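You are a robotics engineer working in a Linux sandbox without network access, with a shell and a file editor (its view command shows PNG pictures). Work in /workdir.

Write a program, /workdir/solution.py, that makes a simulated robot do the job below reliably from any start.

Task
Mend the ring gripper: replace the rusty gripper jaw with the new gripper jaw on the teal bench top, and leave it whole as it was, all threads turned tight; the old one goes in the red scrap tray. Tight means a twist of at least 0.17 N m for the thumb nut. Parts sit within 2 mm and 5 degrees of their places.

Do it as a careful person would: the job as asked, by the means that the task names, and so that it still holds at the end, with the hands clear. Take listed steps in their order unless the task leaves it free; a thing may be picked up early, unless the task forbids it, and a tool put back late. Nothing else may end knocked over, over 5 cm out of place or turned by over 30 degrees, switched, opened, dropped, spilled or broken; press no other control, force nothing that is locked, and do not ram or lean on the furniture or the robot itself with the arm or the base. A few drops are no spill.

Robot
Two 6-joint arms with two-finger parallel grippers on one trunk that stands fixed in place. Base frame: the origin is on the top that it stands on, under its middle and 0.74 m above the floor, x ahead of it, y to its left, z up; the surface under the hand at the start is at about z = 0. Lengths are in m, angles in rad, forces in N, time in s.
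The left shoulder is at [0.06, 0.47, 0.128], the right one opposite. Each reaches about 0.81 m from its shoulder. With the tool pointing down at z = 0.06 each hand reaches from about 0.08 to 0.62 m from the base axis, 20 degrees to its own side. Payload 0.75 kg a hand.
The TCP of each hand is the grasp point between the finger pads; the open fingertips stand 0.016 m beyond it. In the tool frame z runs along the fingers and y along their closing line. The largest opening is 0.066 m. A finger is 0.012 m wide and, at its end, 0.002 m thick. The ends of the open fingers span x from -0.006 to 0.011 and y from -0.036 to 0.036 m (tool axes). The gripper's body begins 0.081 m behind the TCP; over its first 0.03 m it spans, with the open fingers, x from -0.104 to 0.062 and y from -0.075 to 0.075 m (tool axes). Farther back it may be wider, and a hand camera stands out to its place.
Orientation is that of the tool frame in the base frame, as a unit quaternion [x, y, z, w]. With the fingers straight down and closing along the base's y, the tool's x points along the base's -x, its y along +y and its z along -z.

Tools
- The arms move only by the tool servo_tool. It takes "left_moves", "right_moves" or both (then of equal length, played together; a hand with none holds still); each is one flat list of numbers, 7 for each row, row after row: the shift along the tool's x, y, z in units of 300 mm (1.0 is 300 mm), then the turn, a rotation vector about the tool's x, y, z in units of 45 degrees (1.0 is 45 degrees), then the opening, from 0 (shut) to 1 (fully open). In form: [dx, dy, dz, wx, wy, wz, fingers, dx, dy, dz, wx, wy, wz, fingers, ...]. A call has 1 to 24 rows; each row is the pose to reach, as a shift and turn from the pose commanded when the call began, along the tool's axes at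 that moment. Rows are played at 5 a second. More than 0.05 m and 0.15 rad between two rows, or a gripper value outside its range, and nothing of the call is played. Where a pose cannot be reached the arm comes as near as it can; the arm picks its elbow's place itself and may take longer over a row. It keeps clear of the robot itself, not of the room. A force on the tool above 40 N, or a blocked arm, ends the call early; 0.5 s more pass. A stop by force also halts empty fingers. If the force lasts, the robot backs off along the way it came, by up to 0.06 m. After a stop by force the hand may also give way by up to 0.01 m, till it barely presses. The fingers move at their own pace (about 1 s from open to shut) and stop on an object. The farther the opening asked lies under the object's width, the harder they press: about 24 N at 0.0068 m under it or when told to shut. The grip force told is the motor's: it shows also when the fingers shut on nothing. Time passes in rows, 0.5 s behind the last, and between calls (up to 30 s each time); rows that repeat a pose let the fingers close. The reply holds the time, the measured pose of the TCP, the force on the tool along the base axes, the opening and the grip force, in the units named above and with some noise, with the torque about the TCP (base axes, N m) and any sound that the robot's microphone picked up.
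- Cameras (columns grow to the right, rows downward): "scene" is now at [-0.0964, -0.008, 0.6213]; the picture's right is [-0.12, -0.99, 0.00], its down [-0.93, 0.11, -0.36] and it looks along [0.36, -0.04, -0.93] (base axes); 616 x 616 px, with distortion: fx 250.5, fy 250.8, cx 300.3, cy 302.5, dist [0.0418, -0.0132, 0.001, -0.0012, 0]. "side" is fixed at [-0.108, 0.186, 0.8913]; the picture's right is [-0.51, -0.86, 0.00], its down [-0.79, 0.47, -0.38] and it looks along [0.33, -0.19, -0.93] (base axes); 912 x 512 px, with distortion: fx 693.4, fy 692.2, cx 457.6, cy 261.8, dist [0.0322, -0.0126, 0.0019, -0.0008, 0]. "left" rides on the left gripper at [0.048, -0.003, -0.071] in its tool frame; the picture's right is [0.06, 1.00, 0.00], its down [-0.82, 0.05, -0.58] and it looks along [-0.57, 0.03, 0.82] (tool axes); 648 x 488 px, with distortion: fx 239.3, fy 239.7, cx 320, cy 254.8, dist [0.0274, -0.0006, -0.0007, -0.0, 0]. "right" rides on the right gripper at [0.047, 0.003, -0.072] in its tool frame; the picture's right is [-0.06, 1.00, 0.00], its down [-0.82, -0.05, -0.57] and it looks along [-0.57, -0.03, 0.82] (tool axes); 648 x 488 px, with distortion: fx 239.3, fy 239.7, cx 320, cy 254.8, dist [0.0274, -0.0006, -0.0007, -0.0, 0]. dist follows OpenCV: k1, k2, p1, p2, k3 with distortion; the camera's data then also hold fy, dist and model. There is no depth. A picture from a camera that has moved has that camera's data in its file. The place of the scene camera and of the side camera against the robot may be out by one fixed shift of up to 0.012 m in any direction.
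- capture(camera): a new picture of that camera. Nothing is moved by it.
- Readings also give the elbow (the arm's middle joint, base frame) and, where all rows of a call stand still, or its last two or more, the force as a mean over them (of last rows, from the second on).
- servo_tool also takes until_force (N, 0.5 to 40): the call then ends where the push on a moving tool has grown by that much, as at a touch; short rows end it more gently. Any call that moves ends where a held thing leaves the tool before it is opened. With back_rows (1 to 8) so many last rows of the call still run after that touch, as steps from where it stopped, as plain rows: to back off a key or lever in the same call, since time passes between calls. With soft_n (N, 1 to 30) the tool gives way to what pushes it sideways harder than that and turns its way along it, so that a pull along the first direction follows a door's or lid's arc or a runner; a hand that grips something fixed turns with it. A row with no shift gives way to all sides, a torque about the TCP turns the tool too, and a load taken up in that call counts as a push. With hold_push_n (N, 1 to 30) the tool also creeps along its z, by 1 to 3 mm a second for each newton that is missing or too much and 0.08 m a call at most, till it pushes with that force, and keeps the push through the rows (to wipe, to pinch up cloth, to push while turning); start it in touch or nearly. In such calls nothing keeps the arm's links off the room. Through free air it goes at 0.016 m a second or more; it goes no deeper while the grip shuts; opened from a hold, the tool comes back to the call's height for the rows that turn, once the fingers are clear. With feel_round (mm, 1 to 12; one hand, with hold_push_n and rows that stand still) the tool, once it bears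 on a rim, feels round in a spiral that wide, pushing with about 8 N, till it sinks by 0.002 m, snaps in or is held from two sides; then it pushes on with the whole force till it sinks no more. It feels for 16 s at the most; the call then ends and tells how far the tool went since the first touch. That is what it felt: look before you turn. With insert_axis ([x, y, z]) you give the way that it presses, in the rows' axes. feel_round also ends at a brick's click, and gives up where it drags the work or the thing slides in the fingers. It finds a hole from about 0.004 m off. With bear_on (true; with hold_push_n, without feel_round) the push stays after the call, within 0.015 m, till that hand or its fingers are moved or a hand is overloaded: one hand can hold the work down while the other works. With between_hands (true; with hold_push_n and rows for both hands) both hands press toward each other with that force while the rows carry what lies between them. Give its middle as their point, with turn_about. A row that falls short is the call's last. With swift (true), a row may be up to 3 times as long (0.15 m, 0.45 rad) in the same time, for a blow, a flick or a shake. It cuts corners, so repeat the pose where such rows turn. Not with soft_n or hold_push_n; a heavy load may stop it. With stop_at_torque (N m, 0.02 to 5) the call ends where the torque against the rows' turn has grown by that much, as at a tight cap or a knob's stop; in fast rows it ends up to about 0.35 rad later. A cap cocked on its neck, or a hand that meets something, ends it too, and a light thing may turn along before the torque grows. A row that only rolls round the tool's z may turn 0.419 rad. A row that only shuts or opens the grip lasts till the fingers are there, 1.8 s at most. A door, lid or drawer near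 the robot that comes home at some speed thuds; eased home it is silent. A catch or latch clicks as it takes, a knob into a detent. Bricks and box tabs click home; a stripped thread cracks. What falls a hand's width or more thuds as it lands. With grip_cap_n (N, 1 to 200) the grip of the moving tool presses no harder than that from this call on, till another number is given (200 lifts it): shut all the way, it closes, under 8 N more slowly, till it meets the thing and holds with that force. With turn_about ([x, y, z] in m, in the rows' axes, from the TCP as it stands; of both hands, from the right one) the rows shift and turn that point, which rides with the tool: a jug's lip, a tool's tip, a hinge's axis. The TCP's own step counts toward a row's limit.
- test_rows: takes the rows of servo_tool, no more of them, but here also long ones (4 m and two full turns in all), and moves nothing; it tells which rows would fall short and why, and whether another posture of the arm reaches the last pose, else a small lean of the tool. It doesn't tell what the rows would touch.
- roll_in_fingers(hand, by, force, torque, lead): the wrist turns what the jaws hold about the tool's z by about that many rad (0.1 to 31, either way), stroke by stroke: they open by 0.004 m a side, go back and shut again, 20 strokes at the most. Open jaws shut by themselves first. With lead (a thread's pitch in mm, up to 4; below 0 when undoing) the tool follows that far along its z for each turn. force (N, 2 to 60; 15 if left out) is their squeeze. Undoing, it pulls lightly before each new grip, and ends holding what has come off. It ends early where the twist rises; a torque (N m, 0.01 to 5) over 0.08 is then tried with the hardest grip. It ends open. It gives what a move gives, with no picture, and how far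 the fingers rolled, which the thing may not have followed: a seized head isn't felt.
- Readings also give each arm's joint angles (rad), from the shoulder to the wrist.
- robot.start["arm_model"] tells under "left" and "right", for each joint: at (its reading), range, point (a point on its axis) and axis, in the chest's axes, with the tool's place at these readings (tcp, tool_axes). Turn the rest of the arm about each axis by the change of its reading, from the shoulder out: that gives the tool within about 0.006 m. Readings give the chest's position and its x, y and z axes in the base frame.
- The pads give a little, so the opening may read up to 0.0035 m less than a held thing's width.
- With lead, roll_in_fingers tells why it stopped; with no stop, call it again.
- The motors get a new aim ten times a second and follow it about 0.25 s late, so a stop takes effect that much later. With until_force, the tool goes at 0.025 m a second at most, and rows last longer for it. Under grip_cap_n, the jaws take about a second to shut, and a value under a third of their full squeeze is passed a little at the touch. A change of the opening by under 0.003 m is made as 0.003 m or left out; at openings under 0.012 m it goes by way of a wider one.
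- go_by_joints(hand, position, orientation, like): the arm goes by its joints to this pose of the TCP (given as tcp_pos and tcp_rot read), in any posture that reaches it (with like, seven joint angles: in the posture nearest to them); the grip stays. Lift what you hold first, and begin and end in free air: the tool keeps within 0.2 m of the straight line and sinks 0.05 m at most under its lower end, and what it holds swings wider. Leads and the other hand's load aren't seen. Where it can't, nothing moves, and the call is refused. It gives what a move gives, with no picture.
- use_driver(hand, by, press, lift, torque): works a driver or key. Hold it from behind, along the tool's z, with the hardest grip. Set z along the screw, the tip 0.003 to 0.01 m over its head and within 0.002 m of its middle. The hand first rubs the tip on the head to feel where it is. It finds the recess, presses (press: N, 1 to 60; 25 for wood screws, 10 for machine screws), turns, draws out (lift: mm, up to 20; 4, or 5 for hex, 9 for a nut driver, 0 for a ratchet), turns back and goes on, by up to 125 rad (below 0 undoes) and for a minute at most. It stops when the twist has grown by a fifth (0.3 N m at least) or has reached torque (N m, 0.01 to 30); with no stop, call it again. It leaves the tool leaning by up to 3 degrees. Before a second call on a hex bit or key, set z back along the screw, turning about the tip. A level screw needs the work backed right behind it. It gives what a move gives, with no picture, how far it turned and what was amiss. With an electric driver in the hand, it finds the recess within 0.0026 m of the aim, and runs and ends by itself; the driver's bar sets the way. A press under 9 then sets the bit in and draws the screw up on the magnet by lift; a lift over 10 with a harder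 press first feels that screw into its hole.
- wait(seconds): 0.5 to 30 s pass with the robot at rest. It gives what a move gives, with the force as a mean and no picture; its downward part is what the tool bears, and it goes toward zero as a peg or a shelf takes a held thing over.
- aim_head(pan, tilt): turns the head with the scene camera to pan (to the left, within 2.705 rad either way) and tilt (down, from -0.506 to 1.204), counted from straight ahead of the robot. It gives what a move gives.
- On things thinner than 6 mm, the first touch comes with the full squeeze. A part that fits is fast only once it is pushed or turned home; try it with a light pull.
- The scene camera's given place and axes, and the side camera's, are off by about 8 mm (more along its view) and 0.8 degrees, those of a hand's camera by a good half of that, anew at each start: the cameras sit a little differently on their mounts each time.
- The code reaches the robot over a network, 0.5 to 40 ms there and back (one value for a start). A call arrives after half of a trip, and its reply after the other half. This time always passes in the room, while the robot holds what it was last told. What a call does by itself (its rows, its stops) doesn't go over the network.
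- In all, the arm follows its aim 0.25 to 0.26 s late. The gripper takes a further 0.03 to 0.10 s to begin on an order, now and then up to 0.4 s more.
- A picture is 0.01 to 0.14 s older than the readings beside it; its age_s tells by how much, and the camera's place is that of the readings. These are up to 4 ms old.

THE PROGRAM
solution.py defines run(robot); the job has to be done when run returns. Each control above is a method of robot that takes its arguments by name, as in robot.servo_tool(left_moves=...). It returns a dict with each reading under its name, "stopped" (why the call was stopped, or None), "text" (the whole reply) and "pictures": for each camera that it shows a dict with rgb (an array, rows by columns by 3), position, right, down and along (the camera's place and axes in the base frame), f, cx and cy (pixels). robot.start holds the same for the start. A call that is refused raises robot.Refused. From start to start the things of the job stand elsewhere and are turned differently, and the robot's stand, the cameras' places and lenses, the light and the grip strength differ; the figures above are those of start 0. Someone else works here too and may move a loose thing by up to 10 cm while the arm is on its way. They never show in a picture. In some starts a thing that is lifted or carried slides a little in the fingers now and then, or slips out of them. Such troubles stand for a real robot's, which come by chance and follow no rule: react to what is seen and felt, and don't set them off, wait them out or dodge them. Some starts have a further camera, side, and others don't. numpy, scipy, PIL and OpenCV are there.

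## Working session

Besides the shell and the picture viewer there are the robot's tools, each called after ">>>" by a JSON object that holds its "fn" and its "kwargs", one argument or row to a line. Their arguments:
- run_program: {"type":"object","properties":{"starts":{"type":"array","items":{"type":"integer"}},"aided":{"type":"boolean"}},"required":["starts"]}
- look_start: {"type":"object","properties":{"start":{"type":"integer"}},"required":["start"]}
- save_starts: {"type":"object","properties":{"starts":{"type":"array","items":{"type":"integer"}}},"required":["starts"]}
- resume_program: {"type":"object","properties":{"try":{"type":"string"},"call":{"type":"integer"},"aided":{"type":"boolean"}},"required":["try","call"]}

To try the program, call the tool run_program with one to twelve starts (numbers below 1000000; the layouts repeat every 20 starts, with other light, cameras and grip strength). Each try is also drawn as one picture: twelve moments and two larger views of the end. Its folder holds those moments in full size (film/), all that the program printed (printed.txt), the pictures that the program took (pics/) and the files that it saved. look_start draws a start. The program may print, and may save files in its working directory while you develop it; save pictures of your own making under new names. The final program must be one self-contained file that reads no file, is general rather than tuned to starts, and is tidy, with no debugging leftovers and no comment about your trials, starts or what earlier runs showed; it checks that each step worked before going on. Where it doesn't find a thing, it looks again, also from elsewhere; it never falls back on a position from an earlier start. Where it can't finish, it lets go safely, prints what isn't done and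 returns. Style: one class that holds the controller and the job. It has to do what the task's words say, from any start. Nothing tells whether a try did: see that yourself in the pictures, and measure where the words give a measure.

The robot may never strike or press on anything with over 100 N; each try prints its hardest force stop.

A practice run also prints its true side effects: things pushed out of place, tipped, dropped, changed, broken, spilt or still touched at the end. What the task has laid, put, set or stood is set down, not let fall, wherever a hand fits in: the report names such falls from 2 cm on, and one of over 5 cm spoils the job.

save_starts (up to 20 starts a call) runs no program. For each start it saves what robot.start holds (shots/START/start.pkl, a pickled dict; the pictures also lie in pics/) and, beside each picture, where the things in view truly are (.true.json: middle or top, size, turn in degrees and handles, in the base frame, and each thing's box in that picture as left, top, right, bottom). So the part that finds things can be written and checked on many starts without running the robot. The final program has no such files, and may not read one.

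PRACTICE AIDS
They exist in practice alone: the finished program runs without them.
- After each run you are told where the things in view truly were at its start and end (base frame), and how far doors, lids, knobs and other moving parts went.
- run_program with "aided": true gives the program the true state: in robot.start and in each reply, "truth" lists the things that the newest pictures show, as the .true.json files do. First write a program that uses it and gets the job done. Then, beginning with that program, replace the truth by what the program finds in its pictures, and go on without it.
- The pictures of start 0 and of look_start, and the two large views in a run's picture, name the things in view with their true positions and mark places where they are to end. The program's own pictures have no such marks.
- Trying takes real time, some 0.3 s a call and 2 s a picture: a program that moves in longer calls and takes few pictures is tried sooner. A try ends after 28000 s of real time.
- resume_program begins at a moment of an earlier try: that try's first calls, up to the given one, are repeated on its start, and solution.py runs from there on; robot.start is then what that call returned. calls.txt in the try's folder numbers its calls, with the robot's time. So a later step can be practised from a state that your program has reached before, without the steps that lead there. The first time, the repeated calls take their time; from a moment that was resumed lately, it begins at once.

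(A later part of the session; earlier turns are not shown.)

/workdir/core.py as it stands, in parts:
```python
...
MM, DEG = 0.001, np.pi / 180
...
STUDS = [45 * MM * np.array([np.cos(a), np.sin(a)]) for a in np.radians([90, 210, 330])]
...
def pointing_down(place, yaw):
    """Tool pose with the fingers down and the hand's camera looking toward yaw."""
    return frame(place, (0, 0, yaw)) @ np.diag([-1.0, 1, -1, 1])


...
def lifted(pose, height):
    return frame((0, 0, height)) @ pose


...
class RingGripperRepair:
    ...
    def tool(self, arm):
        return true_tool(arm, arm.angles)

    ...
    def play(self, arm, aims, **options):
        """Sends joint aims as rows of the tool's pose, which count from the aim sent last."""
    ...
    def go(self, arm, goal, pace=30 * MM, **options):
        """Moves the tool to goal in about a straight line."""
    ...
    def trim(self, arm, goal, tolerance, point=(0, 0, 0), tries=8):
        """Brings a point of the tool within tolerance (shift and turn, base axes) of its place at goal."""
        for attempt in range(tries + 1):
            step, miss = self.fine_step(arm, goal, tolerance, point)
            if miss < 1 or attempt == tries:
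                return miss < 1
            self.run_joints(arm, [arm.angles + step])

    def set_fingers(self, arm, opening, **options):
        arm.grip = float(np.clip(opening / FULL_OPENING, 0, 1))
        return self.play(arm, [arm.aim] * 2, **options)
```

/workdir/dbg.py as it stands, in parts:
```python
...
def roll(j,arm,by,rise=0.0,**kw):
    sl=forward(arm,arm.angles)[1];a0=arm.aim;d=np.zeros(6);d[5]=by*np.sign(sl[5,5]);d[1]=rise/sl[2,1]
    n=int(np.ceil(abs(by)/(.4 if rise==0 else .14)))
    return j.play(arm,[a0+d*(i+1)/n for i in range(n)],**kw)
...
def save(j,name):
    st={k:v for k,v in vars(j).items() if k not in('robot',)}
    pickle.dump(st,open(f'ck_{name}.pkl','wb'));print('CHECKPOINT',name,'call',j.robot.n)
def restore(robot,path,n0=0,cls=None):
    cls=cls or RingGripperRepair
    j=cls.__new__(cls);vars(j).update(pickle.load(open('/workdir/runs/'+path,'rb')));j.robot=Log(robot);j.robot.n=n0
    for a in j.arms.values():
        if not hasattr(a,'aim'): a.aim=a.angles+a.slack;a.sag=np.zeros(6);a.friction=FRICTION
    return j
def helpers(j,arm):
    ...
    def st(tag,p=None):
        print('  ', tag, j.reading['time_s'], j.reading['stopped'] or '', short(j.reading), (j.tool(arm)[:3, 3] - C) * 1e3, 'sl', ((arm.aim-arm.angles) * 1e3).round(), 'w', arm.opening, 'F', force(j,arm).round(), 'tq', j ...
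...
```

View /workdir/v/m.png

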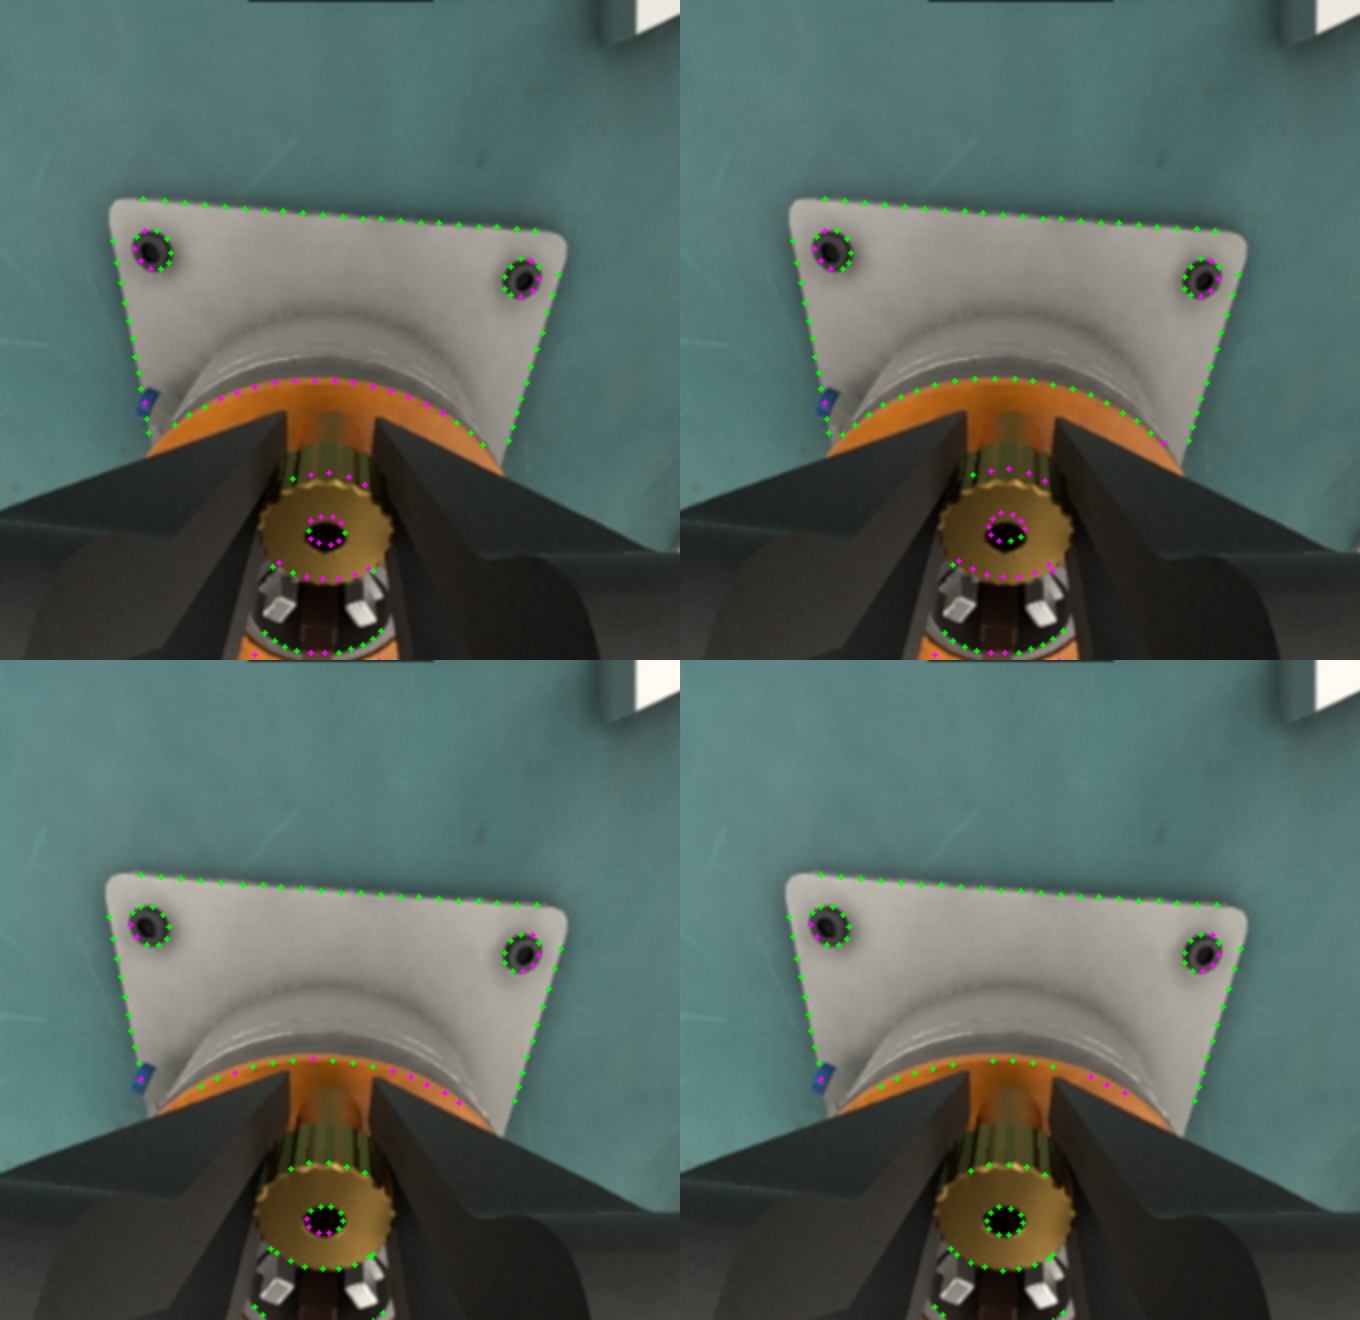

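```bash
cd /workdir
cat > solution.py <<'EOF'
import sys; sys.path.insert(0, '/workdir')
from dbg import *
def run(robot):
    j = restore(robot,'013_start7/ck_nutlanded.pkl',143); arm=j.arms['left']; C=j.fixture[:3,3]; R=j.robot; look, st = helpers(j, arm)
    p=C+[*STUDS[0],0]
    tol = np.r_[.6 * MM, .6 * MM, 1.0 * MM, [.8 * DEG] * 3]
    def pull():
        z=j.tool(arm)[2,3];a=arm.aim.copy();b=a.copy();b[1]=arm.angles[1]+arm.sag[1]-arm.friction[1]-.02;j.play(arm,[b]);st('pull',p);print('   rose',(j.tool(arm)[2,3]-z)*1e3)
        b[1]=arm.angles[1]+arm.sag[1];j.play(arm,[b])
    roll(j,arm,2.6);st('back',p)
    roll(j,arm,-2.5);st('cw',p)
    roll(j,arm,-2.5);st('cw',p)
    pull()
    j.set_fingers(arm,.026);st('open',p)
    j.go(arm,lifted(j.tool(arm),.014));st('up',p)
    j.set_fingers(arm,.031)
    goal=pointing_down(p+[0,0,.103],1.0)
    for k in range(10):
        j.go(arm,goal);j.trim(arm,goal,tol,tries=2)
        j.set_fingers(arm,0);st('shut',p)
        if k==5: save(j,'nutalmost')
        done=False
        for m in range(4 if k<5 else 12):
            r=roll(j,arm,-4.8/(4 if k<5 else 12));st(f'  cw {k} {m}',p)
            if abs(r['left_wrist_torque'][2])>.33: done=True;break
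        if done: break
        j.set_fingers(arm,.031)
    for k in range(3): j.play(arm,[arm.aim]*3);st('hold',p)
EOF
```

```text
(no output)
```

>>> {"fn": "resume_program", "kwargs": {
  "try": "013_start7",
  "call": 143,
  "aided": true
}}

```text
start 7: the program ran to its end; ended at 343 s after 117 calls; force stops 0; side effects: head nut is still touched; picture: runs/014_start7/film.png
truly, at the start (base frame, m): gripper jaw middle [0.324, 0.161, 0.024], turned -156.0 degrees; gripper jaw middle [0.272, 0.043, 0.066], turned 30.0 degrees; gripper jaw middle [0.228, 0.043, 0.066], turned 150.0 degrees; jaw cover middle [0.25, 0.03, 0.072], turned -90.0 degrees; guard ring middle [0.25, 0.03, 0.075], turned -90.0 degrees; thumb nut middle [0.289, 0.008, 0.086], turned -90.0 degrees; thumb nut middle [0.25, 0.075, 0.086], turned -90.0 degrees; thumb nut middle [0.211, 0.008, 0.086], turned -90.0 degrees; rusty gripper jaw middle [0.25, 0.005, 0.066], turned -90.0 degrees; red scrap tray top [0.147, -0.201, 0.004], turned -96.0 degrees; leaflet middle [0.503, 0.026, 0.133], turned -90.0 degrees; scrap tray middle [0.147, -0.201, 0.015], turned -96.0 degrees
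truly, at the end (base frame, m): gripper jaw middle [0.324, 0.161, 0.024], turned -156.0 degrees; gripper jaw middle [0.272, 0.043, 0.066], turned 30.0 degrees; gripper jaw middle [0.228, 0.043, 0.066], turned 150.0 degrees; jaw cover middle [0.25, 0.03, 0.072], turned -90.0 degrees; guard ring middle [0.25, 0.03, 0.075], turned -90.0 degrees; thumb nut middle [0.289, 0.008, 0.086], turned -90.0 degrees; thumb nut middle [0.25, 0.075, 0.086], turned 105.0 degrees; thumb nut middle [0.211, 0.008, 0.086], turned -90.0 degrees; rusty gripper jaw middle [0.25, 0.005, 0.066], turned -90.0 degrees; red scrap tray top [0.147, -0.201, 0.004], turned -96.0 degrees; leaflet middle [0.503, 0.026, 0.133], turned -90.0 degrees; scrap tray middle [0.147, -0.201, 0.015], turned -96.0 degrees
-8.  0.] tq 0.23 ([0.25, 0.075, 0.086], 116.0, 0)
     cw 7 3 315.6   [  0.33  44.66 103.96] sl [  3.  17.   3.   3.   4. -30.] w 0.0211 F [ 5. -9.  0.] tq 0.25 ([0.25, 0.075, 0.086], 116.0, 0)
     cw 7 4 316.4   [  0.24  44.67 104.26] sl [  2.  18.   3.   5.   5. -24.] w 0.0209 F [ 3. -6. -0.] tq 0.21 ([0.25, 0.075, 0.086], 116.0, 0)
     cw 7 5 317.1   [ -0.26  45.67 104.09] sl [  2.  19.   2.   4.   1. -33.] w 0.0209 F [ 2. -6.  0.] tq 0.33 ([0.25, 0.075, 0.086], 115.0, 0)
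     cw 7 6 317.8   [  0.94  49.26 104.26] sl [  6.  20.  -0.   9. -10. -31.] w 0.0204 F [ 5. -5.  3.] tq 0.27 ([0.25, 0.075, 0.086], 113.0, 0)
     cw 7 7 318.6   [  4.73  51.74 104.28] sl [ 12.  20.  -0.  18. -13. -23.] w 0.0182 F [ 6. -0. -1.] tq 0.08 ([0.25, 0.075, 0.086], 113.0, 0)
     cw 7 8 320.0 stopped in row 1 (left hand): the held thing left the tool; the commanded pose is now the measured one stopped in row 1 (left hand): the held thing left the tool; the commanded pose is now the measured one [ 14.86  53.89 105.58] sl [0. 0. 0. 0. 0. 0.] w 0.0 F [-2.  5. -2.] tq 0.03 ([0.25, 0.075, 0.086], 113.0, 0)
     cw 7 9 320.9   [ 16.06  54.28 105.59] sl [ 2. -1.  2.  2. -1. -4.] w 0.0 F [ 2. -2.  1.] tq 0.04 ([0.25, 0.075, 0.086], 113.0, 0)
     cw 7 10 321.7   [ 17.46  54.47 105.66] sl [  3.   0.  -1.   7.   4. -19.] w 0.0 F [ 3. -1.  1.] tq 0.03 ([0.25, 0.075, 0.086], 113.0, 0)
     cw 7 11 322.5   [ 16.66  53.98 105.77] sl [ 2. -1.  2.  4.  1. -8.] w 0.0 F [ 3. -5.  3.] tq 0.01 ([0.25, 0.075, 0.086], 113.0, 0)
   shut 337.0   [-23.42  38.29  88.59] sl [-14.  -3.  11. -14.  10. -16.] w 0.0 F [ 0. -8.  0.] tq -0.14 ([0.25, 0.075, 0.086], 104.0, 0)
     cw 8 0 337.7   [-24.21  42.28  87.4 ] sl [-13.  -2.   5. -11.  -1. -40.] w 0.0 F [-3. -5.  3.] tq 0.06 ([0.25, 0.075, 0.086], 104.0, 0)
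     cw 8 1 338.6   [-26.08  45.79  87.41] sl [-14.  -1.   2. -11. -16. -44.] w 0.0 F [-7.  5.  8.] tq 0.33 ([0.25, 0.075, 0.086], 105.0, 0)
     cw 8 2 339.4   [-27.76  51.48  88.04] sl [-13.   5.  -6. -10. -35. -72.] w 0.0 F [-10.  12.  12.] tq 0.52 ([0.25, 0.075, 0.086], 105.0, 0)
   hold 340.5   [-27.77  51.68  88.14] sl [-12.   6.  -6. -13. -35. -57.] w 0.0 F [-10.  11.  13.] tq 0.41 ([0.25, 0.075, 0.086], 105.0, 0)
   hold 341.6   [-27.77  51.68  88.14] sl [-12.   6.  -6. -12. -35. -53.] w 0.0 F [-10.  10.  12.] tq 0.36 ([0.25, 0.075, 0.086], 105.0, 0)
   hold 342.8   [-27.77  51.68  88.14] sl [-13.   6.  -8. -11. -34. -54.] w 0.0 F [-10.  11.  11.] tq 0.34 ([0.25, 0.075, 0.086], 105.0, 0)
```

```bash
cd /workdir && cut -c1-170 runs/014_start7/printed.txt | head -75
```

```text
   back 163.3   [-0.15 45.33 85.13] sl [-2.  8.  5.  5.  3. 10.] w 0.0149 F [-0.  0.  3.] tq -0.08 ([0.25, 0.075, 0.092], 150.0, 1)
   cw 165.4   [ 0.05 44.04 85.01] sl [ -2.   7.   7.   5.   7. -13.] w 0.0146 F [-2. -1.  2.] tq 0.07 ([0.25, 0.075, 0.092], 11.0, 0)
   cw 167.4   [-0.12 45.54 85.05] sl [ -4.   7.   7.  11.   0. -22.] w 0.0149 F [-1. -3.  6.] tq 0.22 ([0.25, 0.075, 0.091], -132.0, 0)
   pull 168.1   [-0.22 45.54 85.25] sl [ -4. -48.   7.  11.  -0. -17.] w 0.0149 F [  4. -15. -15.] tq 0.17 ([0.25, 0.075, 0.091], -132.0, 0)
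   rose 0.2000467059193739
   open 170.0   [ 0.95 45.84 94.51] sl [-0. 15.  4.  8.  1. -2.] w 0.0259 F [  5. -11.  -5.] tq 0.06 ([0.25, 0.075, 0.091], -131.0, 0)
   up 170.9   [  1.27  45.5  127.41] sl [ 0. 18. -9.  8.  7. -0.] w 0.0259 F [-0. -0. -6.] tq -0.04 ([0.25, 0.075, 0.091], -131.0, 0)
   shut 184.2   [ -0.26  44.77 107.55] sl [-0. 56.  4.  7.  0. -6.] w 0.0206 F [ 1. -1.  8.] tq -0.01 ([0.25, 0.075, 0.091], -131.0, 0)
     cw 0 0 185.3   [ -0.37  44.97 107.25] sl [  1.  56.   3.   6.   1. -12.] w 0.0206 F [ 1. -1. 10.] tq 0.06 ([0.25, 0.075, 0.091], 160.0, 0)
     cw 0 1 186.5   [  0.13  45.17 106.95] sl [  2.  55.   3.   7.   1. -14.] w 0.0206 F [-1.  1.  5.] tq 0.01 ([0.25, 0.075, 0.091], 92.0, 0)
     cw 0 2 187.6   [  0.42  45.16 106.66] sl [ 3. 54.  4.  5.  0. -9.] w 0.0206 F [-2.  3.  1.] tq -0.01 ([0.25, 0.075, 0.091], 23.0, 0)
     cw 0 3 188.7   [  0.34  44.76 106.46] sl [  1.  53.   4.   7.   2. -16.] w 0.0206 F [ 2. -3.  7.] tq 0.02 ([0.25, 0.075, 0.091], -45.0, 0)
   shut 202.6   [ -0.64  43.67 104.46] sl [-2. 48. -1.  5. -0.  0.] w 0.0206 F [-4.  8. -1.] tq 0.04 ([0.25, 0.075, 0.091], -44.0, 0)
     cw 1 0 203.7   [ -1.25  44.98 104.19] sl [ -1.  48.  -3.   4.  -5. -17.] w 0.0206 F [-8. 14. -0.] tq 0.01 ([0.25, 0.075, 0.09], -112.0, 0)
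     cw 1 1 204.9   [ -0.04  45.98 104.12] sl [  1.  47.  -1.   8.  -9. -15.] w 0.0206 F [-2.  5.  1.] tq 0.04 ([0.25, 0.075, 0.09], 180.0, 0)
     cw 1 2 206.0   [  1.25  45.47 103.89] sl [  2.  46.  -1.  10.  -3. -15.] w 0.0206 F [-2.  6. -0.] tq 0.02 ([0.25, 0.075, 0.09], 111.0, 0)
     cw 1 3 207.1   [  1.25  44.26 103.65] sl [  2.  46.  -1.   8.   3. -13.] w 0.0206 F [-5.  8. -0.] tq 0.0 ([0.25, 0.075, 0.09], 42.0, 0)
   shut 220.2   [ -0.25  44.57 104.52] sl [-1. 19. -5.  3.  7.  1.] w 0.0209 F [  6. -12.   0.] tq 0.03 ([0.25, 0.075, 0.09], 43.0, 0)
     cw 2 0 221.4   [ -0.73  44.98 104.76] sl [ -2.  17.  -3.   4.   1. -14.] w 0.0209 F [-2.  2. -6.] tq 0.06 ([0.25, 0.075, 0.09], -25.0, 0)
     cw 2 1 222.5   [ -0.23  45.28 104.75] sl [ -1.  18.  -4.   6.   2. -20.] w 0.0209 F [ 2. -5. -2.] tq 0.07 ([0.25, 0.075, 0.089], -93.0, 0)
     cw 2 2 223.7   [  0.27  45.27 104.64] sl [ -0.  18.  -4.   6.   4. -13.] w 0.0209 F [ 0. -0. -8.] tq 0.02 ([0.25, 0.075, 0.089], -162.0, 0)
     cw 2 3 224.8   [  0.26  44.76 104.62] sl [ -0.  19.  -5.   5.   7. -16.] w 0.0209 F [-1. -3. -7.] tq -0.01 ([0.25, 0.075, 0.089], 130.0, 0)
   shut 237.2   [ -0.37  43.86 102.24] sl [ 3. 49.  2.  2. -8.  4.] w 0.0209 F [-4.  8.  2.] tq 0.0 ([0.25, 0.075, 0.089], 132.0, 0)
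     cw 3 0 238.3   [ -0.76  44.96 101.97] sl [  3.  49.   0.   3. -11. -13.] w 0.0209 F [-4.  7.  7.] tq 0.07 ([0.25, 0.075, 0.089], 64.0, 0)
     cw 3 1 239.4   [ -0.15  45.47 101.77] sl [  2.  49.  -0.   8. -11. -18.] w 0.0209 F [-3.  7.  3.] tq 0.03 ([0.25, 0.075, 0.089], -3.0, 0)
     cw 3 2 240.6   [  0.75  45.16 101.77] sl [  4.  48.   2.   8. -10. -13.] w 0.0206 F [-2.  6.  4.] tq 0.01 ([0.25, 0.075, 0.089], -71.0, 0)
     cw 3 3 241.7   [  0.85  44.16 101.64] sl [  2.  48.   1.   9.  -5. -13.] w 0.0206 F [-0.  1.  1.] tq 0.04 ([0.25, 0.075, 0.088], -140.0, 0)
   shut 254.8   [  0.62  45.85 101.85] sl [ 1. 50. -3.  9. -1. -4.] w 0.0209 F [-5. 11. -1.] tq -0.02 ([0.25, 0.075, 0.088], -139.0, 0)
     cw 4 0 255.9   [  1.41  44.55 101.63] sl [  2.  47.   1.   9.   1. -17.] w 0.0209 F [-1.  4. -0.] tq 0.02 ([0.25, 0.075, 0.088], 153.0, 0)
     cw 4 1 257.0   [  0.32  43.76 101.22] sl [ -0.  47.   0.   7.   3. -12.] w 0.0209 F [-2.  6. -1.] tq -0.01 ([0.25, 0.075, 0.088], 85.0, 0)
     cw 4 2 258.1   [ -0.77  44.16 101.26] sl [ -1.  46.   1.   4.  -2. -18.] w 0.0209 F [ 0. -3.  7.] tq 0.09 ([0.25, 0.075, 0.088], 16.0, 0)
     cw 4 3 259.3   [ -0.77  45.55 100.97] sl [ -1.  48.  -3.   6.  -3. -20.] w 0.0209 F [-4.  9. -0.] tq 0.02 ([0.25, 0.075, 0.088], -52.0, 0)
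   shut 271.6   [  0.1   44.88 103.41] sl [ 0. 15.  5.  7. -2. -4.] w 0.0209 F [ 4. -8. -1.] tq 0.0 ([0.25, 0.075, 0.088], -52.0, 0)
CHECKPOINT nutalmost call 204
     cw 5 0 272.3   [  0.19  44.88 103.4 ] sl [  1.  16.   4.   6.   0. -15.] w 0.0209 F [ 3. -8. -2.] tq 0.03 ([0.25, 0.075, 0.088], -75.0, 0)
     cw 5 1 273.0   [  0.19  44.78 103.4 ] sl [  1.  16.   4.   6.   1. -13.] w 0.0209 F [ 1. -7. -3.] tq 0.03 ([0.25, 0.075, 0.087], -98.0, 0)
     cw 5 2 273.8   [  0.18  44.78 103.29] sl [  2.  17.   2.   4.   4. -11.] w 0.0209 F [  4. -10.  -0.] tq -0.01 ([0.25, 0.075, 0.087], -120.0, 0)
     cw 5 3 274.5   [  0.19  44.68 103.29] sl [  1.  16.   3.   6.   3. -12.] w 0.0209 F [  5. -10.  -1.] tq 0.0 ([0.25, 0.075, 0.087], -143.0, 0)
     cw 5 4 275.2   [  0.19  44.68 103.29] sl [  1.  16.   3.   5.   3. -12.] w 0.0209 F [  4. -10.  -2.] tq 0.05 ([0.25, 0.075, 0.087], -166.0, 0)
     cw 5 5 275.9   [  0.08  44.58 103.19] sl [  2.  16.   3.   2.   4. -11.] w 0.0209 F [ 4. -9. -1.] tq 0.0 ([0.25, 0.075, 0.087], 171.0, 0)
     cw 5 6 276.7   [ -0.03  44.58 103.19] sl [  2.  16.   2.   1.   4. -12.] w 0.0209 F [  6. -13.   0.] tq 0.05 ([0.25, 0.075, 0.087], 148.0, 0)
     cw 5 7 277.4   [ -0.01  44.68 103.19] sl [  1.  16.   3.   4.   3. -14.] w 0.0209 F [ 4. -8. -2.] tq 0.03 ([0.25, 0.075, 0.087], 125.0, 0)
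     cw 5 8 278.1   [ -0.11  44.68 103.1 ] sl [  1.  16.   3.   5.   3. -16.] w 0.0209 F [  5. -13.   0.] tq -0.01 ([0.25, 0.075, 0.087], 103.0, 0)
     cw 5 9 278.9   [ -0.12  44.78 103.08] sl [  2.  18.  -0.   3.   7. -14.] w 0.0209 F [ 4. -9. -8.] tq 0.04 ([0.25, 0.075, 0.087], 80.0, 0)
     cw 5 10 279.6   [ -0.11  44.88 103.09] sl [  1.  17.   0.   5.   6. -17.] w 0.0209 F [ 2. -6. -3.] tq 0.01 ([0.25, 0.075, 0.087], 57.0, 0)
     cw 5 11 280.4   [ -0.02  44.87 102.98] sl [  2.  17.  -0.   2.   6. -10.] w 0.0209 F [ 2. -6. -2.] tq -0.01 ([0.25, 0.075, 0.087], 34.0, 0)
   shut 291.9   [  0.03  44.96 102.94] sl [-2. 52. -2.  8. -1. -3.] w 0.0209 F [-5. 10. -0.] tq -0.03 ([0.25, 0.075, 0.087], 34.0, 0)
     cw 6 0 292.6   [  0.02  44.96 102.84] sl [ -1.  51.  -2.   7.  -2. -18.] w 0.0209 F [-4.  6.  1.] tq 0.01 ([0.25, 0.075, 0.087], 12.0, 0)
     cw 6 1 293.4   [  0.04  44.96 102.84] sl [ -2.  52.  -2.   9.  -2. -16.] w 0.0209 F [-2.  3.  4.] tq 0.04 ([0.25, 0.075, 0.087], -11.0, 0)
     cw 6 2 294.3   [  0.03  44.96 102.75] sl [ -2.  51.  -1.   8.  -3. -10.] w 0.0209 F [-1.  1.  5.] tq 0.01 ([0.25, 0.075, 0.087], -35.0, 0)
     cw 6 3 295.1   [  0.12  44.96 102.64] sl [ -1.  51.  -2.   6.  -1. -14.] w 0.0209 F [-6. 10.  2.] tq 0.07 ([0.25, 0.075, 0.087], -57.0, 0)
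     cw 6 4 295.8   [  0.02  44.96 102.55] sl [ -1.  50.  -1.   6.  -3. -16.] w 0.0209 F [-2.  4.  4.] tq 0.06 ([0.25, 0.075, 0.087], -80.0, 0)
     cw 6 5 296.7   [  0.03  44.96 102.54] sl [-1. 51. -2.  7. -1. -7.] w 0.0209 F [-5.  6.  2.] tq 0.05 ([0.25, 0.075, 0.086], -104.0, 0)
     cw 6 6 297.5   [  0.03  44.96 102.45] sl [ -1.  51.  -2.   6.  -1. -16.] w 0.0209 F [-8. 13.  0.] tq 0.02 ([0.25, 0.075, 0.086], -126.0, 0)
     cw 6 7 298.2   [  0.23  44.86 102.66] sl [ -1.  49.   2.   7.  -5. -14.] w 0.0209 F [-8. 13.  0.] tq 0.06 ([0.25, 0.075, 0.086], -149.0, 0)
     cw 6 8 299.1   [  0.23  44.86 102.68] sl [-1. 47.  4.  6. -9. -6.] w 0.0209 F [-7. 12. -0.] tq 0.04 ([0.25, 0.075, 0.086], -172.0, 0)
     cw 6 9 299.9   [  0.22  44.86 102.58] sl [ -0.  47.   4.   5.  -9. -13.] w 0.0209 F [-5.  8.  3.] tq 0.0 ([0.25, 0.075, 0.086], 165.0, 0)
     cw 6 10 300.6   [  0.22  44.85 102.58] sl [-0. 47.  4.  4. -8. -9.] w 0.0209 F [-2.  2.  5.] tq 0.02 ([0.25, 0.075, 0.086], 142.0, 0)
     cw 6 11 301.3   [  0.7   44.64 102.46] sl [  2.  47.   3.   1.  -6. -17.] w 0.0211 F [-3.  0.  1.] tq 0.16 ([0.25, 0.075, 0.086], 122.0, 0)
   shut 312.7   [  0.54  45.56 103.39] sl [ 3. 17.  2.  6.  2.  2.] w 0.0209 F [ 3. -7. -4.] tq -0.06 ([0.25, 0.075, 0.086], 122.0, 0)
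     cw 7 0 313.4   [  0.74  45.66 103.38] sl [  3.  18.   1.   7.   4. -30.] w 0.0206 F [ 1. -1. -2.] tq 0.25 ([0.25, 0.075, 0.086], 121.0, 0)
     cw 7 1 314.1   [  1.53  45.55 103.77] sl [  5.  18.   2.   7.   4. -28.] w 0.0211 F [ 3. -7. -3.] tq 0.25 ([0.25, 0.075, 0.086], 118.0, 0)
     cw 7 2 314.9   [  0.73  44.76 103.87] sl [  3.  17.   4.   5.   3. -28.] w 0.0209 F [ 3. -8.  0.] tq 0.23 ([0.25, 0.075, 0.086], 116.0, 0)
     cw 7 3 315.6   [  0.33  44.66 103.96] sl [  3.  17.   3.   3.   4. -30.] w 0.0211 F [ 5. -9.  0.] tq 0.25 ([0.25, 0.075, 0.086], 116.0, 0)
     cw 7 4 316.4   [  0.24  44.67 104.26] sl [  2.  18.   3.   5.   5. -24.] w 0.0209 F [ 3. -6. -0.] tq 0.21 ([0.25, 0.075, 0.086], 116.0, 0)
     cw 7 5 317.1   [ -0.26  45.67 104.09] sl [  2.  19.   2.   4.   1. -33.] w 0.0209 F [ 2. -6.  0.] tq 0.33 ([0.25, 0.075, 0.086], 115.0, 0)
     cw 7 6 317.8   [  0.94  49.26 104.26] sl [  6.  20.  -0.   9. -10. -31.] w 0.0204 F [ 5. -5.  3.] tq 0.27 ([0.25, 0.075, 0.086], 113.0, 0)
     cw 7 7 318.6   [  4.73  51.74 104.28] sl [ 12.  20.  -0.  18. -13. -23.] w 0.0182 F [ 6. -0. -1.] tq 0.08 ([0.25, 0.075, 0.086], 113.0, 0)
     cw 7 8 320.0 stopped in row 1 (left hand): the held thing left the tool; the commanded pose is now the measured one stopped in row 1 (left hand): the held thing left
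     cw 7 9 320.9   [ 16.06  54.28 105.59] sl [ 2. -1.  2.  2. -1. -4.] w 0.0 F [ 2. -2.  1.] tq 0.04 ([0.25, 0.075, 0.086], 113.0, 0)
     cw 7 10 321.7   [ 17.46  54.47 105.66] sl [  3.   0.  -1.   7.   4. -19.] w 0.0 F [ 3. -1.  1.] tq 0.03 ([0.25, 0.075, 0.086], 113.0, 0)
     cw 7 11 322.5   [ 16.66  53.98 105.77] sl [ 2. -1.  2.  4.  1. -8.] w 0.0 F [ 3. -5.  3.] tq 0.01 ([0.25, 0.075, 0.086], 113.0, 0)
   shut 337.0   [-23.42  38.29  88.59] sl [-14.  -3.  11. -14.  10. -16.] w 0.0 F [ 0. -8.  0.] tq -0.14 ([0.25, 0.075, 0.086], 104.0, 0)
     cw 8 0 337.7   [-24.21  42.28  87.4 ] sl [-13.  -2.   5. -11.  -1. -40.] w 0.0 F [-3. -5.  3.] tq 0.06 ([0.25, 0.075, 0.086], 104.0, 0)
     cw 8 1 338.6   [-26.08  45.79  87.41] sl [-14.  -1.   2. -11. -16. -44.] w 0.0 F [-7.  5.  8.] tq 0.33 ([0.25, 0.075, 0.086], 105.0, 0)
```

```bash
cd /workdir
cat > solution.py <<'EOF'
def run(robot):
    r=robot.servo_tool(left_moves=[0,0,0,0,0,0,0]*3,right_moves=[0,0,0,0,0,0,0]*3)
    print('grip',r['left_gripper_force'],r['right_gripper_force'],r['left_width'],r['right_width'], list(robot.start['pictures']))
    r=robot.servo_tool(left_moves=[0,0,0,0,0,0,0]*3,right_moves=[0,0,0,0,0,0,0]*3)
    print('grip',r['left_gripper_force'],r['right_gripper_force'],r['left_width'],r['right_width'])
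    print([k for k in r])
EOF
```

```text
(no output)
```

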